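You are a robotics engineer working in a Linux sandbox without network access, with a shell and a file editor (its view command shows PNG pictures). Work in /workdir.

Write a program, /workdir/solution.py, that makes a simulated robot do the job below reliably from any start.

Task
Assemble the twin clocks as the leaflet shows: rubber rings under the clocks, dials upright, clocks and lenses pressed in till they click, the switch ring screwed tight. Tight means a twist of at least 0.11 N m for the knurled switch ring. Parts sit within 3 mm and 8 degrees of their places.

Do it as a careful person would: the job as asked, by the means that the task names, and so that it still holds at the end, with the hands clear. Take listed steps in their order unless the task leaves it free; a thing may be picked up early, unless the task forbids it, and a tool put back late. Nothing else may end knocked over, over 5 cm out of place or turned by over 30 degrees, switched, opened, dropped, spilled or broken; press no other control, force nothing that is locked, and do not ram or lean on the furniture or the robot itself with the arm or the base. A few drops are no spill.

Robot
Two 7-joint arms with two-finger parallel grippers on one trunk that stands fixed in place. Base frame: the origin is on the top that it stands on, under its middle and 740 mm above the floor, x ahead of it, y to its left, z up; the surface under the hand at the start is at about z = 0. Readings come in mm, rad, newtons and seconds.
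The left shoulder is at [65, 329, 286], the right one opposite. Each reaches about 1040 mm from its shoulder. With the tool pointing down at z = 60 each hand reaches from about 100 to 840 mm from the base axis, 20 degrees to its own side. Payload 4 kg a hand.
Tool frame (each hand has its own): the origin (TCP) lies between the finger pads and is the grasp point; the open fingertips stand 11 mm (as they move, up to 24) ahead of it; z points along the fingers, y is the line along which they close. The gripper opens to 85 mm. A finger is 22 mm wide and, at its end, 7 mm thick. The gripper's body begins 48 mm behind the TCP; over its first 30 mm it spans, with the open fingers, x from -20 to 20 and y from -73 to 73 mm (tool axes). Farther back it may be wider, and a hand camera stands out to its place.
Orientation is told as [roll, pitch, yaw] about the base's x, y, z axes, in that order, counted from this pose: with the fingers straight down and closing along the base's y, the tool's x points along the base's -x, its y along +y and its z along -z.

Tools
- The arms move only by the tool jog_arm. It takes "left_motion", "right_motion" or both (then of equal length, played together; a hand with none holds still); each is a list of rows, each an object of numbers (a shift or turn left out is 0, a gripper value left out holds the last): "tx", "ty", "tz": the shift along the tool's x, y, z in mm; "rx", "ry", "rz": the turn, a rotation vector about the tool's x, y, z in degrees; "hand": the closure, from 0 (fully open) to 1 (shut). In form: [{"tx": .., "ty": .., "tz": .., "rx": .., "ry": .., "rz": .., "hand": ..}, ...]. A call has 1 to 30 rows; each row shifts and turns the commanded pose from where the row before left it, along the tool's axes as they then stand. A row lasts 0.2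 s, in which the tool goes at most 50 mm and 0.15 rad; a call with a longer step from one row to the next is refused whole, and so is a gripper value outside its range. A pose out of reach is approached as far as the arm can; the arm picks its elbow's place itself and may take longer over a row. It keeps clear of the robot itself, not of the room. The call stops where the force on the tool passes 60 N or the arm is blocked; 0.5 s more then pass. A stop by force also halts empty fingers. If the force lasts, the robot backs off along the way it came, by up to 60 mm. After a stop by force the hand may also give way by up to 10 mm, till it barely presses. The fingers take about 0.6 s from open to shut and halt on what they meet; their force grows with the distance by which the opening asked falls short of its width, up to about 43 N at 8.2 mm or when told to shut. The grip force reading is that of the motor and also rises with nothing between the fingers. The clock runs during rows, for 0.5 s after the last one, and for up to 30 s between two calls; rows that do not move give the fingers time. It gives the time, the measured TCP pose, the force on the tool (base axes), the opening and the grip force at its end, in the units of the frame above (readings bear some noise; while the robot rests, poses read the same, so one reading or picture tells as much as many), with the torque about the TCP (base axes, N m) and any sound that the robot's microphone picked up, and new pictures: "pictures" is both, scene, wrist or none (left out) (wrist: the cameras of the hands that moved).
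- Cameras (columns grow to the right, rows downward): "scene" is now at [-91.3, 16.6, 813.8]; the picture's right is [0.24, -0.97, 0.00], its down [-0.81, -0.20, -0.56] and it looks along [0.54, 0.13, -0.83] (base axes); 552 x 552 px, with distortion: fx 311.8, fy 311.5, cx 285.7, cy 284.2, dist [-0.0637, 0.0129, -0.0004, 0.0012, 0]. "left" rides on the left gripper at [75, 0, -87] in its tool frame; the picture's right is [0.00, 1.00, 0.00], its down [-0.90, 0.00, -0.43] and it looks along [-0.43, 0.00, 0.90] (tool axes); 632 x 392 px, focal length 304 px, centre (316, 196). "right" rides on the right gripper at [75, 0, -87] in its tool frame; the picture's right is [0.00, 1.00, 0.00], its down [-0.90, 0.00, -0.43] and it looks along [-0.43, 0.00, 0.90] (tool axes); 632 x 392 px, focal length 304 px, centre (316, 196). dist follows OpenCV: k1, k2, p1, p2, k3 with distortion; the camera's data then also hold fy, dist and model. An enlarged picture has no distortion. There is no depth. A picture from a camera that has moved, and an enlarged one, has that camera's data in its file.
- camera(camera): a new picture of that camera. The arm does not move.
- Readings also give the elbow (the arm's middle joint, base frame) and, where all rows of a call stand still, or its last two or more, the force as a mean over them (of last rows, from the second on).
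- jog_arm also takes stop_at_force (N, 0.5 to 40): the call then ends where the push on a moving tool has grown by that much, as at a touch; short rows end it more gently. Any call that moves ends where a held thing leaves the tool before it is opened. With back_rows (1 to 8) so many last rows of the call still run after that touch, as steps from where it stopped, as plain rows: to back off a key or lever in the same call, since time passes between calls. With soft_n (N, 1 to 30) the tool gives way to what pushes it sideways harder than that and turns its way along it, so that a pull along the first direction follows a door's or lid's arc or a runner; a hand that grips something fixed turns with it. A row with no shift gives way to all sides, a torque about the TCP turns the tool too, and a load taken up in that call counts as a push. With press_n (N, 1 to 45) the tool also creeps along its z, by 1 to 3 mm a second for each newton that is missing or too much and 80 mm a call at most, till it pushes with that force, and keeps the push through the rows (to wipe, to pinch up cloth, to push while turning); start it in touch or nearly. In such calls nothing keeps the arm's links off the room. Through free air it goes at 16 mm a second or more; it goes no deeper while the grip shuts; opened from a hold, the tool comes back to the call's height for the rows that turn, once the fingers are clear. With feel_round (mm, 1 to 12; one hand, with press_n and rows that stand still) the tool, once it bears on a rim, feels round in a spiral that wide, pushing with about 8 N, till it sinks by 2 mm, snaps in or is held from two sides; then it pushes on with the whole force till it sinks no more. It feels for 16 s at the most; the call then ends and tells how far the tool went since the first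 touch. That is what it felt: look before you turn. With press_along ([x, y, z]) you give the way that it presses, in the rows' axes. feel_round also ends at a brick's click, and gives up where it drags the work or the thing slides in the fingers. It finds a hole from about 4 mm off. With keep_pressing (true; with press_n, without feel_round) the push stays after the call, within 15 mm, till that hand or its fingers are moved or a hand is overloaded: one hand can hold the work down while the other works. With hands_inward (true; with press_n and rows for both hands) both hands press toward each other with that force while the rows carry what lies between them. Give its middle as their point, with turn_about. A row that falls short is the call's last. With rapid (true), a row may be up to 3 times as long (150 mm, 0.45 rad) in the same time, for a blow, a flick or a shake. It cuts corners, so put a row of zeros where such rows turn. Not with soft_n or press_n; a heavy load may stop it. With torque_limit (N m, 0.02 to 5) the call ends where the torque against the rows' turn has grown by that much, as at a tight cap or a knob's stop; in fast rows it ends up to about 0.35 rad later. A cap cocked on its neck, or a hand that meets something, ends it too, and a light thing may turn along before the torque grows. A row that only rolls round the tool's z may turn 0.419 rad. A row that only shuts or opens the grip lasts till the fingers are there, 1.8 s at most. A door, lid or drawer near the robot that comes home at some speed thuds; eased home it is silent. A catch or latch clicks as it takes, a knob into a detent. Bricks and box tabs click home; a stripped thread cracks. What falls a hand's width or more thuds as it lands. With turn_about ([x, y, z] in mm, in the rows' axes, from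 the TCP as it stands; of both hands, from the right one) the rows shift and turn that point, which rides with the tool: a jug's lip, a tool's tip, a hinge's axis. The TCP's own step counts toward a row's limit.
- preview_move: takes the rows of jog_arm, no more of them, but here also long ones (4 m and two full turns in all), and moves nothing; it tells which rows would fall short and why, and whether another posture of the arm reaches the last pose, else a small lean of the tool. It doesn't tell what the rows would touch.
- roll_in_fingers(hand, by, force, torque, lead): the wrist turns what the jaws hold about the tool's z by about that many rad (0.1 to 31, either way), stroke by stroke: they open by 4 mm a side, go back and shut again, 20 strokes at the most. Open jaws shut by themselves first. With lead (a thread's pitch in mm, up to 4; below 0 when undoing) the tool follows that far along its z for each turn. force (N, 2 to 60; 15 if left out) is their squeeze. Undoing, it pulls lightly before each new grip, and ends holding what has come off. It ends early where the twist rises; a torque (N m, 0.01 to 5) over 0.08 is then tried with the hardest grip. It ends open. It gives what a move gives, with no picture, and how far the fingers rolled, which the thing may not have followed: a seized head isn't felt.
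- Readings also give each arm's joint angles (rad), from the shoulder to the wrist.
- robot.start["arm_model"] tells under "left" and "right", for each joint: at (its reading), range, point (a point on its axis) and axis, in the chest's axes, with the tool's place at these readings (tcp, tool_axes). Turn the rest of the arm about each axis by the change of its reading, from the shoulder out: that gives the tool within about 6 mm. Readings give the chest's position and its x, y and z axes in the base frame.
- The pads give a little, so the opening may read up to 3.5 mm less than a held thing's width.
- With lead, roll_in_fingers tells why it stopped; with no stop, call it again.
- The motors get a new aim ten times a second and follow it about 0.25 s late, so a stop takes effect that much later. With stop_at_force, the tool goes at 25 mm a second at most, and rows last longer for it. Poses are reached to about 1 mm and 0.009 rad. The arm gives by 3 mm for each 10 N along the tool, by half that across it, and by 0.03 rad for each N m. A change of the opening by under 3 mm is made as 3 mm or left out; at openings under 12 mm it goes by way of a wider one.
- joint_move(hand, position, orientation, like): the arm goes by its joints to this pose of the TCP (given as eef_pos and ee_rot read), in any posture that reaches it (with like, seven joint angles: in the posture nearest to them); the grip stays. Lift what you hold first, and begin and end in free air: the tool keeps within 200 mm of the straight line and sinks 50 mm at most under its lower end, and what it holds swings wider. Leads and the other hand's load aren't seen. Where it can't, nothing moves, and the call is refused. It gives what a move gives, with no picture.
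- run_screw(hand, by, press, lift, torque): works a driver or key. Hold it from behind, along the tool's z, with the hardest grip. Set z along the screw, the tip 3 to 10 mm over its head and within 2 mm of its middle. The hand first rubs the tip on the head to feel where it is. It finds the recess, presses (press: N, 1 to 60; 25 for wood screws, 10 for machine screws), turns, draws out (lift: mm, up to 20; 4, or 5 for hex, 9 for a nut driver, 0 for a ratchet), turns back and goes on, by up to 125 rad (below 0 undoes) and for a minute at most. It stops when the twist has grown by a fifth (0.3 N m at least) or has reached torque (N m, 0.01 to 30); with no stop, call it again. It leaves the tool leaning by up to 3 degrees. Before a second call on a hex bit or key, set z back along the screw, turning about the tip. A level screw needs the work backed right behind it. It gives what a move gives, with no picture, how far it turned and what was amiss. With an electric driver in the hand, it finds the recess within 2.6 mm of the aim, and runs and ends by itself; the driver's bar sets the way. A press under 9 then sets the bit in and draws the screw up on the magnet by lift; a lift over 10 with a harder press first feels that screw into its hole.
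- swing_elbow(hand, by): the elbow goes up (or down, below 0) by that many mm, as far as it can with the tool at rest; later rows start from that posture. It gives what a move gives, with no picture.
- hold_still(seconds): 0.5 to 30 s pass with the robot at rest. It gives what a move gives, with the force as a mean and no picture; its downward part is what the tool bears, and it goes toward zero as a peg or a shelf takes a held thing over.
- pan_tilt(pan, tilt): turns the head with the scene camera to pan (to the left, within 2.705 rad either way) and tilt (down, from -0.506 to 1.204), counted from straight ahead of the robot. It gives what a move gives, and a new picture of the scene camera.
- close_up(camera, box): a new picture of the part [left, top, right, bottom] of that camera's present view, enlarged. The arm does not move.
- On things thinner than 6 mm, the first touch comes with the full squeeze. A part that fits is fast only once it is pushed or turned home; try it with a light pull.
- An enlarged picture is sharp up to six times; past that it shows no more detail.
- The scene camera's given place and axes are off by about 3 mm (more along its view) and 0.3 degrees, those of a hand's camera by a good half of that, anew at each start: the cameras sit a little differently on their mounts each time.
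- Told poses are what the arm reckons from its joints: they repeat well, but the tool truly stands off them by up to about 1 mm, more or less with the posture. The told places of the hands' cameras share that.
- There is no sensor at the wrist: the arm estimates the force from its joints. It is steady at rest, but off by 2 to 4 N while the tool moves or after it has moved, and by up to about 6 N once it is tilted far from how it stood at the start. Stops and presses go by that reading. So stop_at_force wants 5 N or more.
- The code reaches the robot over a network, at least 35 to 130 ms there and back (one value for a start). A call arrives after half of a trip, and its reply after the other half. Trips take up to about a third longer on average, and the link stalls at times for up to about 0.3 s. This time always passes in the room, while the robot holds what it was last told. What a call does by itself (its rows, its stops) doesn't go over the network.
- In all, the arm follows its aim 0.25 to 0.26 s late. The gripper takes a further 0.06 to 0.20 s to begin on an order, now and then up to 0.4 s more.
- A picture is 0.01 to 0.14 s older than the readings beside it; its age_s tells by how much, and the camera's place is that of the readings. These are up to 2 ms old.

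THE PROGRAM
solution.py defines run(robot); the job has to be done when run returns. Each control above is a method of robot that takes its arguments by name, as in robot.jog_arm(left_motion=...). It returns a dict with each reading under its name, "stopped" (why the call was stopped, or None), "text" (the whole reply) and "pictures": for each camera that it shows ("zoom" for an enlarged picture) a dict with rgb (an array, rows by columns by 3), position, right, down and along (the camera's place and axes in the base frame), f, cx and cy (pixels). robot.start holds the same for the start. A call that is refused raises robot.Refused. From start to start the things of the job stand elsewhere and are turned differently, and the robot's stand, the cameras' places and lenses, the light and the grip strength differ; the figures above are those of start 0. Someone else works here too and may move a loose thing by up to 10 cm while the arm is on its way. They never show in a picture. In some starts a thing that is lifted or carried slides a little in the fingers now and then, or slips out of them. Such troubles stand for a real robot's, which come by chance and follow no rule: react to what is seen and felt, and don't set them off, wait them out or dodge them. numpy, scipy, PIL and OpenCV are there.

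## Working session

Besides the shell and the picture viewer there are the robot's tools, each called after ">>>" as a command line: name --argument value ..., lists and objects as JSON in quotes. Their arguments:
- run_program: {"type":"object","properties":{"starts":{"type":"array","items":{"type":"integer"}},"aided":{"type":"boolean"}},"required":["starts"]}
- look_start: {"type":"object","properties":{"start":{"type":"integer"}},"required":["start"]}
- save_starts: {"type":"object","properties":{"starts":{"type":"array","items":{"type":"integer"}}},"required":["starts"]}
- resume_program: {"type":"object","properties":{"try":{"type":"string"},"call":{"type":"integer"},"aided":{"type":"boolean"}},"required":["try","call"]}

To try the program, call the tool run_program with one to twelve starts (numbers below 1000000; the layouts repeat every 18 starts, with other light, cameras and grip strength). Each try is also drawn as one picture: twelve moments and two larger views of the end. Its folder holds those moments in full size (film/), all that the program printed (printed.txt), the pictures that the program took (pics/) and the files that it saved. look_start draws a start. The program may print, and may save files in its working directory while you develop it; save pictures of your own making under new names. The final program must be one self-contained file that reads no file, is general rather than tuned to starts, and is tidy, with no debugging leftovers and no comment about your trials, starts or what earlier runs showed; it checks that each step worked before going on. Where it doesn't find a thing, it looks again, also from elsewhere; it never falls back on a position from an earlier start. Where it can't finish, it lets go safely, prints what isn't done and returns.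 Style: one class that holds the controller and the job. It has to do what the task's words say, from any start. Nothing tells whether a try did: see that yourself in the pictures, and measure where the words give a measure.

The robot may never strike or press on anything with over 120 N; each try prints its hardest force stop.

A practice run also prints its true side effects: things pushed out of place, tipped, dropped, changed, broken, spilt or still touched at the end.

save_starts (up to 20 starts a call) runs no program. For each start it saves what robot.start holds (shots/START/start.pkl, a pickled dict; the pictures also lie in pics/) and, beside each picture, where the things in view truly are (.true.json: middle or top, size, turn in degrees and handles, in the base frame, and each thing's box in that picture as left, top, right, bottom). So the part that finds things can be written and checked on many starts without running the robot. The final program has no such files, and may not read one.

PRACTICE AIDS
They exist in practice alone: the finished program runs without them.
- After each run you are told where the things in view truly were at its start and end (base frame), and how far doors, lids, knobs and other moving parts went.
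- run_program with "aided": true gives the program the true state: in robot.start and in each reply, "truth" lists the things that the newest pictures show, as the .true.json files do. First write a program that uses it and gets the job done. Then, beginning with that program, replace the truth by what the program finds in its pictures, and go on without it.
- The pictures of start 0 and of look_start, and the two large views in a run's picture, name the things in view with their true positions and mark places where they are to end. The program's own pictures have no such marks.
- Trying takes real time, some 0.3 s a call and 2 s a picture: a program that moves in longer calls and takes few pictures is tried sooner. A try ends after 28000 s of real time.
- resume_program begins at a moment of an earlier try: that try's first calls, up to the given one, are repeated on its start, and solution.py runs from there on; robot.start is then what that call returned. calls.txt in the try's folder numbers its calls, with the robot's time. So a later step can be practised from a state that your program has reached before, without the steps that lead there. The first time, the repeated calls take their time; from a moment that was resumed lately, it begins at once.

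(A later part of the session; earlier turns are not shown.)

```bash
cd /workdir && cat src/60_grasp.py
```

```text
    # -------------------------------------------------------------- grasping

    @staticmethod
    def grips(name, for_fitting):
        """Ways to hold a part, each with its centre and its axis in the tool's frame."""
        hold, shape = HOLDS[KIND[name]], SHAPES[name]
        band, offsets = np.linspace(*hold.band, 5), {hold.offset, -hold.offset}
        if for_fitting:
            choices = [0], (0,) if shape.bore else (0, -5, 5), [band.mean() - hold.tips]
        else:
            choices = np.arange(-170, 181, 10) * DEG, (0,) if hold.offset else range(-8, 9, 2), (0, 1.5, 3, 5, 7, 10)
        for tilt, aside, depth, offset in itertools.product(*choices, offsets):
            axis, middle = turn([0, 1, 0], tilt) @ -UP, np.array([aside, offset, tip_reach(hold.width) - depth])
            x, _, z = (middle + np.outer(band - band.mean(), axis)).T
            bite = ramp(np.minimum(tip_reach(hold.width) - z, PAD_HALF_WIDTH - np.abs(x)), 0, 5).mean()
            if for_fitting or bite > 0.35 and not (hold.offset and abs(axis[0]) > np.sin(52 * DEG)):
                yield Record(name=name, centre=middle + axis * (shape.height / 2 - band.mean()), axis=axis,
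                             width=hold.width, for_fitting=for_fitting,
                             cost=abs(aside) / 4 if for_fitting else 2 * (1 - bite))
        if KIND[name] != "clock" and not for_fitting:
            for end, aside, depth in itertools.product((1, -1), (0, -5, 5), (3, 6)):
                yield Record(name=name, centre=np.array([aside, 0, tip_reach(shape.height) - depth + shape.bore]),
                             axis=np.array([0.0, end, 0.0]), width=shape.height, for_fitting=False, cost=2 - depth / 6)

    @staticmethod
    def tool_poses(grip, centre, axis):
        """The positions and rotations of a downward tool, all round a part's axis, that put it at a pose."""
        across = np.array([1.0, 0, 0]) if abs(grip.axis[1]) > 0.7 else np.array([0, 1.0, 0])
        across = unit(across - grip.axis * (across @ grip.axis))
        in_tool = np.column_stack([np.cross(across, grip.axis), across, grip.axis])
        spins = np.arctan2(axis[1], axis[0]) + np.arange(24)[:, None] * 15 * DEG
        rotations = swing(UP, axis) @ Rotation.from_rotvec(spins * UP).as_matrix() @ in_tool.T
        rotations = rotations[rotations[:, 2, 2] < -np.cos(62 * DEG)]
        return centre - rotations @ grip.centre, rotations

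    def ways_to_rest(self, grip, bearings):
        """Tool poses that stand a held part on level ground at the origin; failing that, those that lay it down."""
        shape = SHAPES[grip.name]
        points = np.vstack([self.tool_points(grip.width), self.tool_points(grip.width + 12)])

        def ways(bearing, tilt, fall, cost):
            axis = heading(bearing or 0) * np.sin(tilt * DEG) + UP * np.cos(tilt * DEG)
            positions, rotations = self.tool_poses(grip, -UP * (shape.corners @ swing(UP, axis)[2]).min(), axis)
            gaps = np.maximum(1.4 - positions[:, 2] - (rotations[:, 2] @ points.T).min(1), 0)
            return [Record(bearing=bearing, position=position + gap * UP, rotation=rotation,
                           cost=cost * (1 + abs(axis[2]) / 3) + 0.6 * gap / fall + 1.5 * (1 + rotation[2, 2]))
                    for position, rotation, gap in zip(positions, rotations, gaps) if gap <= fall]

        return ways(None, 0, 1.5, 0) or [way for bearing in bearings for tilt in HOLDS[KIND[grip.name]].lying
                                         for way in ways(bearing, tilt, 5, 4)]

    @staticmethod
    def wrist_strain(hand, rotation):
        """How near, from 0 to 1, the wrist's last joint is to its ends."""
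        yaw = np.arctan2(-rotation[1, 0], -rotation[0, 0])
        return float(ramp(abs(wrap(yaw - SIDE[hand] * 130 * DEG)), 110 * DEG, 170 * DEG))

    def crowding(self, views, points):
        """The share of some points that lie, for all that the views tell, in a loose thing."""
        taken = np.ones(len(points))
        for view in views:
            if not hasattr(view, "bare"):
                view.bare = (1 - self.shade(view, "taken")) * view.seen
            taken = np.minimum(taken, 1 - sample(view.bare, self.project(view, points)))
        return float((taken * (points[:, 2] < self.height_at(points) + 25)).mean())

    def overhang(self, views, points, spot, radius):
        """A cost for tool points that reach into a loose clock or hang low over any thing but that at a spot."""
        cost = 0.0
        for clock in self.bulky:
            if np.linalg.norm((clock - spot)[:2]) > 22:
                distances = np.linalg.norm((points - clock)[points[:, 2] < clock[2] + 20, :2], axis=1)
                cost = max(cost, 6 * ramp(distances.min(initial=99), 42, 30))
        ground = np.column_stack([points[:, :2], self.height_at(points) + 8])
        low = (points[:, 2] < CLUTTER_HEIGHT) & (ground[:, 2] < BOARD_TOP + 9)
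        low &= np.linalg.norm((points - spot)[:, :2], axis=1) > radius + 25
        return cost + (40 * self.crowding(views, ground[low]) * low.mean() if low.any() else 0)

    def clear_grasps(self, part, for_fitting, heights):
        """For each orientation and opening of the tool, the best grasp that keeps over a map."""
        best = {}
        for grip in self.grips(part.name, for_fitting):
            positions, rotations = self.tool_poses(grip, part.centre, part.axis)
            resting = None
            for spare in (17, 8) if len(positions) else ():
                fingers, body = self.finger_points(grip.width + spare), self.hand_points(grip.width + spare)
                points = np.vstack([self.finger_points(grip.width), fingers, fingers - 40 * UP, body * [1.1, 1.1, 1]])
                world = points @ rotations.transpose(0, 2, 1) + positions[:, None]
                rooms = (world[..., 2] - self.height_at(world, heights)).min(1)
                if resting is None and rooms.max() > 1.2:
                    resting = min((way.cost for way in self.ways_to_rest(grip, [0])), default=np.inf)
                for position, rotation, room in zip(*(values[rooms > 1.2] for values in (positions, rotations, rooms))):
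                    cost = grip.cost + resting + 0.6 * (spare < 17) + 1.5 * (1 + rotation[2, 2] + ramp(room, 4, 0))
                    key = (spare, grip.centre[1], *rotation.round(2).ravel())
                    if cost < (best[key].cost if key in best else np.inf):
                        best[key] = Record(grip=grip, opening=grip.width + spare, cost=cost, position=position,
                                           rotation=rotation, offset=grip.centre[1])
        return best.values()

    def times_failed(self, position, rotation):
        return sum(np.linalg.norm(other - position) < 12 and np.abs(np.diag(turned.T @ rotation))[1:].min() > 0.93
                   for other, turned in self.failed_tries)

    def grasps(self, part, seat, for_fitting, heights):
        """Grasps of a part with either hand, the best first."""
        found, views = [], part.views + self.overview
        for grasp in self.clear_grasps(part, for_fitting, heights):
            position, rotation = grasp.position, grasp.rotation
            if self.headroom([(position - back * rotation[:, 2], rotation) for back in (0, 100)]) < 0:
                continue
            fingers, body = (points(grasp.opening) @ rotation.T + position
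                             for points in (self.finger_points, self.hand_points))
            cost = grasp.cost + 12 * self.crowding(views, fingers)
            cost += self.overhang(views, np.vstack([fingers, body]), part.centre, SHAPES[part.name].size)
            cost += 1.5 * self.times_failed(position, rotation)
            for hand in HANDS:
                ease = self.ease(hand, position, rotation)
                effort = cost + 1.5 * (1 - ease) + self.wrist_strain(hand, rotation)
                effort += 0.3 * (hand != part.views[0].camera) + 0.02 * (3 - np.trace(self.pose(hand)[1].T @ rotation))
                if for_fitting:
                    effort += 4 * (self.ease(hand, self.seat_centre(seat)) < 0.05)
                    if part.needle is not None:
                        effort += self.awkwardness(hand, seat, swing(part.needle, self.needle_aim()) @ rotation)
                if ease > 0:
                    found.append(Record(**{**vars(grasp), "hand": hand, "cost": effort}))
        return sorted(found, key=lambda grasp: grasp.cost)

    def hover(self, position, rotation, points, away):
        """The nearest place, some way off a pose, from which the tool can travel."""
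        for distance in (60, 75, 95, 120, 150):
            if self.clearance([(position + away * distance, rotation)], points, self.airspace) >= HEADWAY:
                break
        return position + away * distance

    @staticmethod
    def varied(options, count):
        """The first few of some options that differ clearly in the tool's orientation."""
        chosen = []
        for option in options:
            rivals = [other for other in chosen if other.hand == option.hand]
            if all(np.trace(other.rotation.T @ option.rotation) < 2.95 for other in rivals):
                chosen.append(option)
                yield option
                if len(chosen) == count:
                    return

    def approach(self, options):
        """Brings a hand before the best of some poses that its arm can reach; gives that option, or None."""
        options = list(self.varied(options, 30))
        log("options", len(options), [g.hand[0] + "%.1f" % g.cost for g in options[:4]])
        for insist, batch in ((False, options[:8]), (True, options[:2]), (False, options[8:])):
            for option in sorted(batch, key=lambda option: option.cost + 0.7 * (option.hand != batch[0].hand)):
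                hand, position, rotation = option.hand, option.position, option.rotation
                back = -rotation[:, 2]
                start = self.hover(position + 10 * back, rotation, self.tool_points(option.opening), back)
                self.use(hand)
                if abs(self.width(hand) - option.opening) > 2:
                    self.open_to(hand, option.opening)
                self.failed_tries.append((position, rotation))
                if self.travel(hand, start, rotation, [(position, rotation)], insist):
                    return option
                self.failed_tries.pop()
        return None

    def confinement(self, point, size, floor):
        """A cost for what would stand round a part at a point: on all sides, and on its two most open ones."""
        around = np.stack([point + circle(0, 0, 0, size + room) for room in (2, 8, 14, 25)])
        blocked = self.height_at(around) > floor + 3
        opposite = blocked[:3].reshape(6, -1).mean(0)
        most_open = np.mean([np.roll(opposite, steps) for steps in range(5)], 0).min()
        return 6 * (blocked.mean() + most_open + (floor < 30) * self.crowding(self.overview, around[3]))

    def raking_tracks(self, part, body):
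        """For each direction, the free stretch that brings a part most into the open, with a cost."""
        floor, hand = body[:, 2].min(), self.hands_for(part.centre)[0]
        core = body + 0.2 * (part.centre - body)
        for way in map(heading, np.arange(0, 360, 15) * DEG):
            tracks = []
            for length in RAKE_LENGTHS:
                track = np.outer(np.linspace(0, length, 7), way)
                if (self.height_at(core + track[2:, None]) <= floor + 3).all():
                    end = part.centre + track[-1]
                    cost = (self.confinement(end, SHAPES[part.name].size, floor) - self.ease(hand, end) - length / 100
                            - 0.5 * abs(way @ part.axis) - way[0] * (part.centre[0] < OPEN_LANE - 150))
                    tracks.append((cost, way, track))
            if tracks:
                yield min(tracks, key=lambda entry: entry[0])

    def raking_starts(self, body, way, rotation):
        """Where the shut fingers may begin to move a body: behind it, or on its top; each with a cost."""
        tool, tips = self.finger_points(0) @ rotation.T, rotation @ UP * tip_reach(0)
        floor, top, aside = body[:, 2].min(), body[:, 2].max(), np.cross(UP, way)
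        middle = (body.min(0) + body.max(0)) / 2
        for shift in (0, -5, 5):
            position = np.r_[(middle + (shift - tips @ aside) * aside)[:2], floor + 3 - tool[:, 2].min()]
            low = (tool + position)[tool[:, 2] + position[2] < top + 2]
            yield abs(shift) / 10, position - way * ((low @ way).max() - (body @ way).min() + 3), False
        yield 0.7, np.r_[(middle - tips)[:2], top - 1 - tool[:, 2].min()], True

    def raking_strokes(self, part):
        """Strokes of the shut fingers that draw a part into the open, the best first."""
        body = SHAPES[part.name].corners @ swing(UP, part.axis).T + part.centre
        points = self.tool_points(0) * [1.05, 1.05, 1]
        leans = [np.eye(3)] + [turn(heading(bearing * DEG), lean * DEG)
                               for bearing in range(0, 360, 30) for lean in (18, 35)]
        strokes = []
        for (cost, way, track), lean, quarter in itertools.product(self.raking_tracks(part, body), leans, range(4)):
            rotation = lean @ turn(UP, np.arctan2(way[1], way[0]) + quarter * np.pi / 2) @ TOOL_DOWN
            for extra, position, on_top in self.raking_starts(body, way, rotation):
                room = self.clearance([(position + step, rotation) for step in track], points, self.heights)
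                if room > 1.2 and self.headroom([(position + track[-1], rotation)]) > 0:
                    effort = cost + extra + 2 * (1 + rotation[2, 2]) - 0.3 * (quarter % 2)
                    effort += 1.5 * self.times_failed(position, rotation)
                    strokes += [Record(hand=hand, position=position, rotation=rotation, opening=0, grip=None,
                                       stretch=track[-1], on_top=on_top,
                                       cost=effort - 1.5 * ease + self.wrist_strain(hand, rotation))
                                for hand in HANDS for ease in [self.ease(hand, position, rotation)] if ease > 0]
        return sorted(strokes, key=lambda stroke: stroke.cost)

    def rake(self, part, stroke):
        """From just before a part that no hand can grasp, draws it out of its corner."""
        hand, rotation, way = stroke.hand, stroke.rotation, unit(stroke.stretch)
        log("rake", hand, stroke.position, stroke.stretch, stroke.on_top, rotation[:, 2], rotation[:, 0])
        arrived = self.feel_towards(hand, stroke.position, rotation) < 4
        if arrived and stroke.on_top:
            self.press(hand, 7)
            self.move(hand, self.pose(hand)[0] + stroke.stretch, rotation, 3,
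                      press_n=7, press_along=(-UP @ rotation).tolist())
        elif arrived:
            self.feel_towards(hand, self.pose(hand)[0] + stroke.stretch + 3 * way, rotation, 4)
            self.move(hand, self.pose(hand)[0] - 6 * way)
        log("raked", self.pose(hand)[0])
        self.last_seen[part.name] = part.centre + stroke.stretch * arrived
        self.withdraw(hand)

    def confirm(self, part, hand):
        """The part's pose as the hand that is about to grasp it sees it."""
        shape = SHAPES[part.name]
        view = self.close_up(hand, part.centre, shape.size + 10)
        if abs(part.axis[2]) > 0.99999:
            again = self.refine(part.name, [view], part.centre, part.axis, (2, 2, 0.01, 1e-4, 1e-4))
        else:
            again = self.refine(part.name, part.views + [view], part.centre, part.axis, (2, 2, 2, 0.1, 0.1))
            again = self.settled(again)
        pixels = self.project(view, 0.9 * shape.corners @ swing(UP, again.axis).T + again.centre)
        bare = sample((1 - self.shade(view, "taken")) * view.seen, pixels).mean()
        log("confirm", again.centre - part.centre, again.scores[-1], bare)
        save("confirm", view, self, again)
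        if (again.scores[-1].sum() < 0.45 and bare > 0.25) or np.linalg.norm(again.centre - part.centre) > 4:
            raise Setback(f"the {part.name} is no longer where it was")
        return again

    def pick(self, part, grasp):
        """From just before a part, grasps it; tells whether it came up with a light pull."""
        hand, grip, rotation = grasp.hand, grasp.grip, grasp.rotation
        log("grasp", hand, grip.centre, grip.axis, "tool z", rotation[:, 2], "x", rotation[:, 0], grasp.opening, grasp.cost)
        seen = self.confirm(part, hand)
        position = seen.centre - rotation @ grip.centre
        start = position - rotation[:, 2] * ((position - self.pose(hand)[0]) @ rotation[:, 2])
        self.glide(hand, [(start, rotation)])
        short = self.feel_towards(hand, position, rotation)
        if 2.5 < short < 12:
            self.open_to(hand, grip.width + 4)
            short = self.feel_towards(hand, position, rotation, 3)
        grip.for_fitting &= short <= 2.5
        if short > 6:
            log("down", self.pose(hand)[0] - position, self.state[hand + "_contact_force"])
            self.move(hand, start)
            raise Setback(f"the fingers met something on their way to the {part.name}")
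        self.jog(hand, [{"hand": 1.0}])
        log("closed", self.width(hand), self.state[hand + "_finger_force"], self.state[hand + "_contact_force"])
        if abs(self.width(hand) - grip.width) > 3.2:
            self.open_to(hand, grasp.opening)
            self.move(hand, start)
            raise Setback(f"the fingers did not close on the {part.name}")
        here, turned = self.pose(hand)
        grip.hand, grip.centre, grip.axis = hand, (seen.centre - here) @ turned, seen.axis @ turned
        grip.centre[1] = grasp.offset
        grip.needle = None if part.needle is None else part.needle @ turned
        self.grip = grip
        if self.feel_towards(hand, here + 12 * UP, rotation, 6) > 6:
            self.move(hand, here)
            self.let_go(10)
            return False
        self.failed_tries.clear()
        self.glide(hand, self.line(self.pose(hand), (start + 12 * UP, rotation), 20))
        self.check_grip()
        return True

    def check_grip(self):
        grip = self.grip
        log("width", self.width(grip.hand))
        if abs(self.width(grip.hand) - grip.width) > 3.2:
            raise Setback(f"the {grip.name} has left the fingers")

    def held_pose(self, name, view, centre, axis, rotation):
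        """The fit of a held part: about where it was grasped, else slid down, else slid and turned in the pads."""
        frame, down = rotation @ swing(UP, axis @ rotation), swing(UP, axis @ rotation)[2] ** 2

        def best(trials, slack):
            fits = [self.refine(name, [view], *trial, (*slack, 0.01, 0.03), frame) for trial in trials]
            return max(fits, key=lambda fit: fit.score)

        fit = best([(centre, axis)], (1.5, 0.5, 2))
        lower = best([(centre + slide * rotation[:, 2], axis) for slide in (3, 6, 9)], 0.3 + 2.7 * down)
        log("in hand", (fit.centre - centre) @ rotation, fit.scores.ravel(), "lower", (lower.centre - centre) @ rotation, lower.score)
        if (lower.centre - centre) @ rotation[:, 2] > 2.5 and lower.score > fit.score - 0.06:
            fit = lower
        if KIND[name] == "lens":
            return fit
        places = centre + lattice(np.arange(-5, 5.1, 0.5), [0], np.arange(-3, 8.1, 0.5)) @ rotation.T
        axes = [turn(rotation[:, 1], angle * DEG) @ axis for angle in range(-40, 41, 8)]
        askew = best(self.best_places(name, [view], centre, places, axes, SHAPES[name].size / 40)[:3], (1.5, 0.5, 2))
        log("   askew", (askew.centre - centre) @ rotation, angle_between(askew.axis, axis) / DEG, askew.score)
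        return askew if askew.score > fit.score + 0.15 else fit

    def look_in_hand(self):
        """Corrects the held part's pose in the tool's frame by a picture, and notes if it has slid too far."""
        grip = self.grip
        self.check_grip()
        position, rotation = self.pose(grip.hand)
        centre = position + rotation @ grip.centre
        view = self.close_up(grip.hand, centre, SHAPES[grip.name].size + 12)
        fit = self.held_pose(grip.name, view, centre, rotation @ grip.axis, rotation)
        save("inhand", view, self, fit)
        truly(self, grip.name, centre, rotation)
        if fit.scores[0, 0] < 0.25 or not grip.for_fitting and KIND[grip.name] == "lens":
            grip.for_fitting = False
            return
        grip.centre, grip.axis = (fit.centre - position) @ rotation, fit.axis @ rotation
        grip.for_fitting &= angle_between(grip.axis, -UP) < 10 * DEG and abs(grip.centre[0]) < 8
        if grip.needle is not None:
            needle, clarity, _ = self.read_dial([view], fit)
            log("needle in hand", angle_between(needle @ rotation, grip.needle) / DEG, clarity)
            grip.needle = needle @ rotation if clarity > 0.2 else grip.needle

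    def let_go(self, spare):
        """Opens the fingers and draws them back along the tool."""
        hand, grip = self.grip.hand, self.grip
        self.open_to(hand, grip.width + spare)
        self.grip = None
        self.withdraw(hand)

    def withdraw(self, hand):
        """Draws a hand back along its fingers; the robot may stop once as a thing leaves them."""
        position, rotation = self.pose(hand)
        points = self.tool_points(self.width(hand), self.holding(hand))
        clear = self.hover(position, rotation, points, -rotation[:, 2])
        if self.move(hand, clear, rotation, 20):
            self.glide(hand, self.line(self.pose(hand), (clear, rotation), 20))

    def free_spots(self, name, tolerance):
        """Bare, level places on the board where a hand can take a part up again, the roomiest first."""
        spots = []
        for spot in self.placed(self.board, lattice(np.arange(-75, 76, 15), np.arange(-245, 246, 15), [BOARD_TOP])):
            room = 0
            for radius in np.arange(0, SHAPES[name].size + 46, 6):
                ring = spot + circle(0, 0, 0, radius, 24)
                off_level = self.height_at(ring) - BOARD_TOP
                if off_level.max() > 0 or self.crowding(self.overview, ring + 4 * UP) > tolerance:
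                    break
                if off_level.min() < 0 and radius < SHAPES[name].size + 10:
                    break
                room = radius - SHAPES[name].size
            room = min([room] + [np.linalg.norm((clock - spot)[:2]) - 45 - SHAPES[name].size for clock in self.bulky])
            ease = max(min(self.ease(hand, spot + 20 * UP), self.ease(hand, np.r_[self.housing[:2], 90]))
                       for hand in HANDS)
            if room > 8 and ease > 0.3:
                spots.append((room / 20 + ease, spot))
        return sorted(spots, key=lambda entry: -entry[0])

    def regrasp_cost(self, spot, bearing, width):
        """How awkward it is to take a part that lies at a spot from the side of its top, so as to stand it up."""
        position, rotation = spot + 25 * UP, turn(UP, bearing) @ turn([0, 1, 0], 45 * DEG) @ TOOL_DOWN
        body = self.hand_points(width + 17)
        ease = max(self.ease(hand, position, rotation) for hand in HANDS)
        ease = min(ease, self.headroom([(position, rotation)]) / 70 - 1,
                   self.clearance([(position, rotation)], body, self.heights) / 10)
        if ease <= 0:
            return np.inf
        return 1.5 * (1 - ease) + self.overhang(self.overview, body @ rotation.T + position, spot, 0)

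    def resting_options(self):
        """Tool poses that set the held part on a free spot, the best first."""
        grip, hand = self.grip, self.grip.hand
        points = self.tool_points(grip.width + 12)
        here, turned = self.pose(hand)
        bearings = np.arange(0, 360, 30) * DEG
        ways = sorted(self.ways_to_rest(grip, bearings), key=lambda way: way.cost)[:48]
        options = []
        for merit, spot in (self.free_spots(grip.name, 0.05) or self.free_spots(grip.name, 0.6))[:60]:
            onward = {bearing: 0 if bearing is None else self.regrasp_cost(spot, bearing, grip.width)
                      for bearing in {way.bearing for way in ways}}
            for way in ways:
                position, rotation = spot + way.position, way.rotation
                ease = self.ease(hand, position, rotation)
                if (ease > 0 and self.clearance([(position, rotation)], points, self.heights) > 1.2
                        and self.headroom([(position - 70 * rotation[:, 2], rotation)]) > 0):
                    cost = (way.cost + min(onward[way.bearing], 9) - merit - 1.5 * ease
                            + np.linalg.norm(position - here) / 400 + 0.15 * (3 - np.trace(turned.T @ rotation))
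                            + self.wrist_strain(hand, rotation)
                            + self.overhang(self.overview, points @ rotation.T + position, spot, 0))
                    options.append(Record(hand=hand, position=position, rotation=rotation, cost=cost))
        return sorted(options, key=lambda option: option.cost)

    def set_down(self):
        """Stands the held part on a free spot, or else lays it there so that it can be stood up next."""
        grip, hand = self.grip, self.grip.hand
        options = list(self.varied(self.resting_options(), 24))
        for insist, batch in ((False, options), (True, options[:3])):
            for option in batch:
                position, rotation = option.position, option.rotation
                above = self.hover(position, rotation, self.tool_points(grip.width, grip), UP)
                then = [(position, rotation), (position - 70 * rotation[:, 2], rotation)]
                if self.travel(hand, above, rotation, then, insist):
                    log("set down at", option.position, "tool z", rotation[:, 2], "axis", rotation @ grip.axis)
                    self.check_grip()
                    self.glide(hand, self.line((above, rotation), (position + 18 * UP, rotation), 20))
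                    self.feel_towards(hand, position - 0.5 * UP, rotation, 3)
                    log("landed", self.pose(hand)[0] - position)
                    self.let_go(12)
                    self.last_seen[grip.name] = position + rotation @ grip.centre
                    if grip.name == "switch ring":
                        self.ring_top = 0.3 * rotation @ grip.axis
                    return
        raise Setback(f"there is no place in reach to set the {grip.name} down")
```

```bash
cd /workdir && cat src/70_job.py
```

```text
    # --------------------------------------------------------------- fitting

    def seat_centre(self, seat, foot=None):
        height = (seat.foot if foot is None else foot) + SHAPES[seat.part].height / 2
        return self.placed(self.housing, [*seat.at, height])

    @staticmethod
    def beneath(seat):
        return [other for other in SEATS[:SEATS.index(seat)] if other.at == seat.at]

    def needle_aim(self):
        return heading(self.housing[2] + NEEDLE_AT_REST)

    def fitting_rotation(self, near):
        """The tool's orientation, close to a given one, that holds the part upright and a dial the right way up."""
        grip = self.grip
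        rotation = swing(near @ grip.axis, UP) @ near
        if grip.needle is not None:
            needle = rotation @ grip.needle
            rotation = turn(UP, np.arctan2(*self.needle_aim()[1::-1]) - np.arctan2(*needle[1::-1])) @ rotation
        return rotation

    def tool_over(self, seat, foot, rotation):
        return self.seat_centre(seat, foot) - rotation @ self.grip.centre

    def foot_height(self):
        position, rotation = self.pose(self.grip.hand)
        return (position + rotation @ self.grip.centre)[2] - SHAPES[self.grip.name].height / 2

    def awkwardness(self, hand, seat, rotation):
        """A cost for fitting with the tool so turned: the wrist near its ends, or the part over the recesses."""
        waiting = self.seat_centre(seat) - SIGHTING_OFFSET * rotation[:, 0] - self.placed(self.housing, [*RECESS, 0])
        return 2 * self.wrist_strain(hand, rotation) + ramp(np.linalg.norm(waiting[:2]), 90, 30)

    def carry_to(self, seat):
        """Carries the held part to where the hand's camera looks down on its seat; tells whether that is in reach."""
        hand = self.grip.hand
        level = max(top[0, 2] for top in self.fixtures()) + HEADWAY + 12
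        turns = (0, 30, -30, 60, -60, 90, -90, 135, -135, 180) if self.grip.needle is None else (0,)
        options = [(self.fitting_rotation(turn(UP, angle * DEG) @ self.pose(hand)[1]), angle) for angle in turns]
        options.sort(key=lambda option: self.awkwardness(hand, seat, option[0]) + abs(option[1]) / 400)
        for insist, batch in ((False, options), (True, options[:1])):
            for rotation, _ in batch:
                above, home = (self.tool_over(seat, foot, rotation) for foot in (level, seat.foot))
                then = [(above, rotation), (home, rotation)]
                if self.travel(hand, above - SIGHTING_OFFSET * rotation[:, 0], rotation, then, insist):
                    return True
        return False

    def sight_seat(self, seat):
        """Measures the housing past the held part."""
        hand = self.grip.hand
        position, rotation = self.pose(hand)
        view = self.close_up(hand, self.seat_centre(seat, seat.mouth), 70)
        view = self.masked(view, [self.load_points(self.grip) @ rotation.T + position])
        place, quality = self.track_housing([view], 15, np.arange(-9, 10, 1.5) * DEG, (4, 3, 2.5, 2, 1.5, 1, 1), 0.4)
        log("sight seat", (place - self.housing) * [1, 1, 57.3], quality)
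        save("seat", view, self, (housing_model(self.fitted), place))
        for other in self.beneath(seat):
            centre = self.placed(place, [*other.at, self.seat_centre(other)[2]])
            log("beneath", self.likeness(other.part, [view], centre, UP))
            if self.likeness(other.part, [view], centre, UP)[0, 1] < -0.1:
                self.fitted.remove(other)
                raise Setback(f"the {other.label} is gone")
        if quality < 0.4:
            raise Setback("the housing is not where it was")
        self.housing = place

    def press(self, hand, force, **options):
        """Presses straight down."""
        down = (self.pose(hand)[1].T @ -UP).tolist()
        self.jog(hand, [{}] * 10, press_n=force, press_along=down, **options)
        log("press", force, options, self.pose(hand)[0], np.array(self.state[hand + "_ee_rot"]) / DEG, self.state[hand + "_contact_force"], brief(self.state))

    def enter(self, seat):
        """Lowers the held part into the mouth of its seat, feeling for it if it does not slip in."""
        hand, kind = self.grip.hand, KIND[seat.part]
        rotation = self.fitting_rotation(self.pose(hand)[1])
        level = self.foot_height()
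        above, near = ((self.tool_over(seat, foot, rotation), rotation) for foot in (level, seat.mouth + 8))
        self.glide(hand, self.line(self.pose(hand), above, 20) + self.line(above, near, 15))
        inside = max(seat.foot + 3, seat.mouth - 20) if kind == "clock" else seat.mouth - 5
        self.check_grip()
        self.begun.add(seat.label)
        self.clicked = False
        self.feel_towards(hand, self.tool_over(seat, inside, rotation), rotation, 3)
        log("enter foot", self.foot_height(), inside, np.array(self.state[hand + "_ee_rot"]) / DEG, self.state[hand + "_contact_force"], brief(self.state))
        if self.foot_height() > inside + 2.2:
            self.press(hand, 10, feel_round=4)
            log("felt foot", self.foot_height())
        if self.foot_height() > seat.mouth - 2:
            self.grip.for_fitting = False
            raise Setback(f"the {seat.label} does not go in")

    def lower_onto(self, seat, hand, height, start):
        """Brings the empty, upright tool down over a seat."""
        rotation = swing(self.pose(hand)[1][:, 2], -UP) @ self.pose(hand)[1]
        position = np.r_[self.seat_centre(seat)[:2], height]
        if not self.travel(hand, position + start * UP, rotation, [(position, rotation)]):
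            raise Setback(f"the {seat.label} is out of reach")
        self.feel_towards(hand, position, rotation)

    def push_home(self, seat, hand):
        """Presses on the top of a lens or on the bezel of a clock with the fingertips; tells whether it clicked."""
        width = 44 if KIND[seat.part] == "clock" else 0
        self.clicked = False
        self.open_to(hand, width)
        self.lower_onto(seat, hand, seat.foot + SHAPES[seat.part].height + tip_reach(width) + 2, 30)
        self.press(hand, 34)
        self.withdraw(hand)
        return self.clicked

    def tighten(self, hand):
        """Screws the switch ring down; tells whether the twist rose to the torque.

        A ring that only spins is that much likelier to lie upside down."""
        for _ in range(3):
            self.state = self.robot.roll_in_fingers(hand=hand, by=10, force=30, lead=THREAD_PITCH,
                                                    torque=TIGHTENING_TORQUE)
            log("roll", self.pose(hand)[0], brief(self.state))
            if self.state["stopped"]:
                break
        tight = "rose to the torque" in self.state["text"]
        if not tight:
            self.ring_top = self.ring_top - UP
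        self.open_to(hand, 44)
        self.withdraw(hand)
        return tight

    def square_dial(self):
        """Takes a last look at a clock in its cup, as it may have turned in the fingers, and sets its dial upright."""
        self.look_in_hand()
        position, rotation = self.pose(self.grip.hand)
        error = self.dial_error(rotation @ self.grip.needle)
        log("square", error / DEG)
        if abs(error) > 1.5 * DEG:
            self.move(self.grip.hand, position, turn(UP, -error) @ rotation)

    def fasten(self, seat):
        hand, kind = self.grip.hand, KIND[seat.part]
        self.enter(seat)
        if kind == "clock":
            self.square_dial()
        if not self.clicked:
            self.press(hand, HOLDS[kind].force)
        log("pressed foot", self.foot_height(), seat.foot)
        if kind == "switch ring":
            self.grip = None
            fast = self.tighten(hand)
        else:
            self.let_go(10)
            fast = self.clicked or kind == "rubber ring" or self.push_home(seat, hand)
        if fast:
            self.fastened.add(seat.label)

    def dial_error(self, needle):
        return wrap(np.arctan2(*needle[1::-1]) - self.housing[2] - NEEDLE_AT_REST)

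    def inspect(self, seat, hands):
        """Looks at a seat from two sides; tells whether its part is on it as it should be."""
        centre, kind = self.seat_centre(seat), KIND[seat.part]
        views = self.two_views(centre, SHAPES[seat.part].size + 14, hands)
        if not views:
            raise Setback(f"the {seat.label} can not be looked at")
        part = self.refine(seat.part, views, centre, UP, (2, 2, 2, 0.06, 0.06))
        for view in views: save("inspect", view, self, part)  # DEBUG
        truly(self, seat.part, centre, np.eye(3))
        miss, tilt = part.centre - centre, angle_between(part.axis, UP)
        log("sits?", seat.label, miss, tilt / DEG, part.scores.ravel())
        if kind == "clock":
            needle, clarity, _ = self.read_dial(views, part)
            log("dial error", self.dial_error(needle) / DEG, clarity)
            if clarity > 0.1 and abs(self.dial_error(needle)) > 7 * DEG:
                return False
        depth, lean = (2.5, 4 * DEG) if SHAPES[seat.part].bore else (4.5, 8 * DEG)
        return self.plausible(part) and np.linalg.norm(miss[:2]) < 3.5 and abs(miss[2]) < depth and tilt < lean

    def finish_in_place(self, seat, part):
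        """Fastens a part that is on its seat already; tells whether that was what it needed."""
        hand, kind = part.views[0].camera, KIND[seat.part]
        miss = part.centre - self.seat_centre(seat)
        if np.linalg.norm(miss[:2]) > 3.5 or miss[2] > 5 or not self.upright(part):
            return False
        if kind == "rubber ring":
            return self.inspect(seat, [hand])
        if kind == "clock" and abs(self.dial_error(part.needle)) > 6.5 * DEG:
            return False
        if seat.label in self.fastened:
            return True
        if kind == "switch ring":
            self.open_to(hand, 44)
            self.lower_onto(seat, hand, part.centre[2] - 3 + tip_reach(31), 30)
            return self.tighten(hand)
        return self.push_home(seat, hand)

    def ways_to_fetch(self, seat, part):
        """Lists of options to get at a part, the most promising first; failures bring others to the front."""
        failures = sum(np.linalg.norm(position - part.centre) < 60 for position, _ in self.failed_tries)
        if failures % 3 == 2:
            yield self.raking_strokes(part)
        yield self.grasps(part, seat, True, self.heights)
        yield self.grasps(part, seat, False, self.heights)
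        if failures % 3 == 0:
            yield self.raking_strokes(part)
        yield self.grasps(part, seat, False, cv2.erode(self.heights, np.ones((3, 3), np.uint8)) - 4)
        yield self.raking_strokes(part)

    def fetch(self, seat, part):
        """Takes a part up, or else gets it to where it can be taken up next time."""
        self.begun.discard(seat.label)
        self.fastened.discard(seat.label)
        self.last_seen[part.name], self.earlier_overview = part.centre, self.overview
        option = next(filter(None, map(self.approach, self.ways_to_fetch(seat, part))), None)
        if not option:
            raise Setback(f"the {part.name} lies where no hand can get at it")
        if not option.grip:
            self.rake(part, option)
        elif not self.pick(part, option) and seat.part != "switch ring":
            self.fastened.add(seat.label)

    def advance(self, seat):
        """One round towards filling a seat; tells whether it is filled."""
        self.survey()
        if not self.grip:
            part = self.find(seat)
            if self.finish_in_place(seat, part):
                return True
            self.fetch(seat, part)
        if not self.grip:
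            return False
        hand = self.grip.hand
        if self.grip.for_fitting and self.grip.name == seat.part and self.carry_to(seat):
            self.sight_seat(seat)
            self.look_in_hand()
            if self.grip.for_fitting:
                self.fasten(seat)
                if seat.label not in self.fastened or not self.inspect(seat, [hand, *HANDS]):
                    raise Setback(f"the {seat.label} is not home")
                return True
        else:
            self.look_in_hand()
        self.set_down()
        return False

    def recover(self):
        """After a setback: notes a part that is lost, and lifts both hands clear."""
        grip = self.grip
        if grip:
            self.state = self.robot.hold_still(seconds=1.5)
            log("recover width", self.width(grip.hand), self.pose(grip.hand)[0], brief(self.state))
            if abs(self.width(grip.hand) - grip.width) > 3.2:
                position, rotation = self.pose(grip.hand)
                below = position + rotation @ grip.centre
                self.last_seen[grip.name] = np.r_[below[:2], self.height_at(below) + SHAPES[grip.name].height / 2]
                self.open_to(grip.hand, grip.width + 15)
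                self.grip = None
        for hand in HANDS:
            points = self.tool_points(self.width(hand), self.holding(hand))
            if self.clearance([self.pose(hand)], points, self.airspace) < 3 * HEADWAY:
                self.withdraw(hand)

    def attempt(self, step, *arguments):
        """Runs a step and gives its result; after a setback it gets the hands clear and gives None."""
        try:
            return step(*arguments)
        except (Setback, self.robot.Refused, ValueError, cv2.error) as setback:
            log(f"Setback: {setback}", trace(setback))
            if step != self.recover:
                self.hindrance = str(setback)
                self.attempt(self.recover)
        return None

    def let_down(self):
        """Lowers what is still held till it touches, beside the work, and lets go of it."""
        hand = self.grip.hand
        self.park(hand)
        position, rotation = self.pose(hand)
        self.feel_towards(hand, np.r_[position[:2], 20], rotation)
        self.let_go(12)

    def next_seat(self, rounds):
        """The first seat in the leaflet's order that is open and still worth a try."""
        for seat in SEATS:
            ready = all(other in self.fitted for other in self.beneath(seat))
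            if seat not in self.fitted and ready and rounds.count(seat) < ROUNDS_PER_SEAT:
                return seat
        return None

    def assemble(self):
        """Fills the seats one by one, then puts down what is still held and takes both hands clear."""
        rounds = []
        if any(self.attempt(self.learn_bench, pan) for pan in (0.15, 0.15, 0.4, -0.1)):
            while (seat := self.next_seat(rounds)) and self.state["clock"] < TIME_ALLOWED:
                rounds.append(seat)
                log("-----", seat.label, self.state["clock"])
                if self.attempt(self.advance, seat):
                    self.fitted.append(seat)
                    self.last_seen.pop(seat.part, None)
        for step in (self.set_down, self.let_down):
            if self.grip:
                self.attempt(step)
        for hand in HANDS:
            self.attempt(self.park, hand)
        missing = [seat.label for seat in SEATS if seat not in self.fitted]
        if missing:
            print(f"Not done: {', '.join(missing)}. Last hindrance: {self.hindrance}.")
        else:
            print("The twin clocks are assembled.")


def run(robot):
    ClockAssembler(robot).assemble()
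```

```bash
cd /workdir && ls runs/035_start416/*inhand* && cat dev/ov.py && cat src/30_vision.py
```

```text
runs/035_start416/002_inhand.pkl
runs/035_start416/005_inhand.pkl
runs/035_start416/009_inhand.pkl
runs/035_start416/011_inhand.pkl
runs/035_start416/015_inhand.pkl
runs/035_start416/018_inhand.pkl
runs/035_start416/021_inhand.pkl
runs/035_start416/026_inhand.pkl
runs/035_start416/031_inhand.pkl
runs/035_start416/036_inhand.pkl
runs/035_start416/041_inhand.pkl
runs/035_start416/046_inhand.pkl
runs/035_start416/047_inhand.pkl
runs/035_start416/052_inhand.pkl
runs/035_start416/053_inhand.pkl
from off import *
run=sys.argv[1]; pats=sys.argv[2].split(','); size=int(sys.argv[3]) if len(sys.argv)>3 else 230
A=ClockAssembler(Fake); ims=[]
for f in sorted(glob.glob(f'/workdir/runs/{run}*/*.pkl')):
    if not any(p in f for p in pats): continue
    v,w=pickle.load(open(f,'rb')); v=Record(**vars(v)); v.image=(v.image*(0.5+0.5*v.seen[...,None])).astype(np.uint8)
    if isinstance(w,tuple):
        im=dots(v.image,A.project(v,A.placed(w[1],w[0].edges[0])),r=1.5); im=cv2.resize(im,(size,int(size*392/632)),interpolation=cv2.INTER_AREA)
    else: im=overlay(A,v,w,size)
    cv2.putText(im,f.split('/')[-1][:-4],(2,12),0,0.4,(255,255,0)); ims.append(im)
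sheet(ims,1400//size,'/workdir/v/a.png',1)
    # ---------------------------------------------------------------- vision

    def balance(self, views):
        """Sets a camera's colour gains: roughly by the green mat, then by the wood of the board."""
        camera = views[0].camera
        bench = lattice(*(np.arange(low, high, 3) for low, high in BENCH_AREA.T), [BOARD_TOP])
        colours = np.vstack([sample(view.image, self.project(view, bench)) for view in views])
        mat = colours[(np.log(colours + 1.0) @ [-0.5, 1, -0.5] > 0.14) & (colours[:, 1] > 50)]
        if len(mat) > 300:
            self.gain[camera] = (MAT / np.median(mat, 0)).astype(np.float32)
        wood = colours[self.shade(Record(camera=camera, image=colours[:, None]), "wood").ravel() > 0.9]
        if len(wood) > 300:
            self.gain[camera] = (WOOD / np.median(wood, 0)).astype(np.float32)

    def log_colour(self, view):
        """Balanced colours on a log scale; glare that fills all three channels stays white."""
        gain = self.gain[view.camera]
        return np.log(np.minimum(view.image * gain, 250 * gain.min()) + np.float32(12))

    def shade(self, view, name):
        """How surely, from 0 to 1, each pixel has a certain shade."""
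        red, green, blue = cv2.split(self.log_colour(view))
        warm, cold = red - green, blue - green
        light = np.maximum(np.maximum(red, green), blue)
        dark = ramp(light, np.log(95), np.log(65))
        plain = ramp(np.maximum(np.abs(warm + 0.02) * 0.8, np.abs(cold + 0.2 * warm)), 0.105, 0.06)
        wood = ramp(warm, -0.04, 0.02) * ramp(cold, -0.07, -0.11) * ramp(red - blue, 0.9, 0.7) * (1 - dark)
        mat = ramp(warm, -0.08, -0.14) * ramp(np.minimum(-warm, -cold), 0.45, 0.33) * ramp(cold, 0.1, 0.03)
        colours = {"green": ramp(np.minimum(-warm, -cold), 0.25, 0.45), "blue": ramp(cold, 0.35, 0.55),
                   "orange": ramp(red - blue, 0.75, 1.05) * ramp(warm, 0.15, 0.3)}
        return {
            "dark": dark * ramp(np.hypot(warm, cold), 0.3, 0.18),
            "dim": ramp(light, np.log(130), np.log(100)) * ramp(np.hypot(warm, cold), 0.2, 0.12),
            "plain": plain,
            "metal": 0.5 + 0.5 * plain,
            "chrome": 0.5 + 0.5 * plain,
            "grey": plain * ramp(light, np.log(60), np.log(80)),
            "wood": wood,
            "taken": 1 - np.maximum(wood, mat),
            "colourless": 1 - np.maximum.reduce([wood, mat, *colours.values()]),
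            **colours,
        }[name]

    def redrawn(self, view, point, half_size, grain, along=None):
        """A view turned to a point or to a direction, centred on the point, at so many mm a pixel."""
        along = unit(point - view.position) if along is None else along
        aim = swing(UP, view.axes.T @ along)
        new = Record(camera=view.camera, told=view.told, aim=view.aim @ aim, grain=grain, centre=np.zeros(2),
                     position=view.position, axes=view.axes @ aim, focal=(point - view.position) @ along / grain)
        size = 2 * int(half_size / grain) + 1
        new.centre = size // 2 - self.project(new, point)
        source, target = (np.array([[v.focal, 0, v.centre[0]], [0, v.focal, v.centre[1]], [0, 0, 1]])
                          for v in (view, new))
        warp = target @ aim.T @ np.linalg.inv(source)
        smooth = cv2.GaussianBlur(view.image.astype(np.float32), None, max(0.5 * view.focal / new.focal, 0.7))
        new.image = cv2.warpPerspective(smooth, warp, (size, size), borderMode=cv2.BORDER_REPLICATE)
        new.seen = cv2.warpPerspective(view.seen, warp, (size, size))
        return new

    def features(self, view, shades, blur):
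        """Edges by their doubled direction, then the wanted shades, as layers of one picture."""
        colour = self.log_colour(view)
        across, down = (cv2.Sobel(colour, -1, *order) / 4 for order in ((1, 0), (0, 1)))
        strength = np.sqrt((across ** 2 + down ** 2).sum(-1)) + 1e-6
        weight = (1 - np.exp(-(strength / 0.2) ** 1.5)) / strength ** 2
        layers = [weight * (across ** 2 - down ** 2).sum(-1), weight * 2 * (across * down).sum(-1)]
        layers += [2 * self.shade(view, name) - 1 for name in shades]
        stack = np.dstack(layers) * view.seen[..., None]
        return cv2.GaussianBlur(stack.astype(np.float32), None, blur)

    def edge_normals(self, view, points, tangents):
        pixels = self.project(view, points)
        step = self.project(view, points + 0.1 * tangents) - pixels
        return pixels, unit(step[:, ::-1] * [1, -1] + 1e-12), np.linalg.norm(step, axis=1) * 10 * view.grain

    def pattern(self, view, edges, patches):
        """Pixels, with weights for the layers of the features, for some edges and shaded patches."""
        pixels, normals, lengths = self.edge_normals(view, *edges[:2])
        weights = np.zeros((len(pixels), 2 + len(patches)))
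        weights[:, 0], weights[:, 1] = normals[:, 0] ** 2 - normals[:, 1] ** 2, 2 * normals[:, 0] * normals[:, 1]
        weights *= (edges[2] * lengths / lengths.sum())[:, None]
        for layer, (points, shares) in enumerate(patches, 2):
            pixels = np.vstack([pixels, self.project(view, points)])
            weights = np.vstack([weights, np.outer(shares, np.arange(weights.shape[1]) == layer)])
        return pixels, weights

    def votes(self, view, features, pattern, anchor, places):
        """How well a pattern, made for a thing at an anchor, fits with the thing at other places."""
        offsets = (pattern[0] - self.project(view, anchor)).round().astype(int)
        half = np.abs(offsets).max()
        kernel = np.zeros((2 * half + 1, 2 * half + 1, features.shape[2]), np.float32)
        np.add.at(kernel, (offsets[:, 1] + half, offsets[:, 0] + half), pattern[1])
        padded = cv2.copyMakeBorder(features, *[half] * 4, cv2.BORDER_CONSTANT)
        return sample(cv2.matchTemplate(padded, kernel, cv2.TM_CCORR), self.project(view, places))

    def nearest_edges(self, view, points, tangents, reach):
        """For points on a model's edges: where the picture has its edge, and how clear that is."""
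        pixels, normals, _ = self.edge_normals(view, points, tangents)
        steps = np.arange(-round(reach / view.grain) - 1, round(reach / view.grain) + 1.1, 0.5)
        line = pixels[:, None] + normals[:, None] * steps[:, None]
        colour = sample(self.log_colour(view), line)
        seen = sample(view.seen, line).min(1) > 0.99
        contrast = np.linalg.norm(colour[:, 4:] - colour[:, :-4], axis=2)
        peak = np.zeros_like(contrast)
        peak[:, 1:-1] = (contrast[:, 1:-1] >= np.maximum(contrast[:, 2:], contrast[:, :-2])) * contrast[:, 1:-1]
        best = (np.sqrt(peak) * (1 - 0.6 * (steps[2:-2] / steps[-1]) ** 2)).argmax(1)
        clear = ramp(peak[np.arange(len(best)), best], 0.04, 0.16) * seen
        return pixels + normals * steps[2:-2][best, None], normals, clear, seen

    def fit_edges(self, views, model, values, reaches, slack):
        """Draws a model's edges onto those of the pictures; `slack` is how far each value may be expected to go.

        model(view, values, edges) gives the view as the values correct it, and the edges' points and tangents
        in the room; it picks the edges anew when they are None, and gives them back as its last result.
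        """
        start = values = np.array(values, float)
        for reach in reaches:
            misses, slopes, clear, in_view = [], [], [], 0
            for view in views:
                corrected, points, tangents, edges = model(view, values, None)
                found, normals, clarity, seen = self.nearest_edges(corrected, points, tangents, reach)
                miss = [((self.project(*model(view, values + nudge, edges)[:2]) - found) * normals).sum(1) * view.grain
                        for nudge in np.vstack([0 * values, np.diag(slack) * 1e-3])]
                misses.append(miss[0])
                slopes.append((np.array(miss[1:]) - miss[0]).T * 1e3)
                clear.append(clarity)
                in_view += seen.sum()
            misses, slopes, clear = map(np.concatenate, (misses, slopes, clear))
            left = misses
            for _ in range(4):
                weights = clear / (1 + (left / (0.3 * reach)) ** 2) * 150 * len(views) / len(misses)
                change = -np.linalg.solve((slopes.T * weights) @ slopes + np.eye(len(values)),
                                          (slopes.T * weights) @ misses + (values - start) / slack)
                left = misses + slopes @ change
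            values = values + change * slack
        return values, float(clear @ (np.abs(left) < 0.5 * reach) / max(in_view, len(clear) / 8))
```

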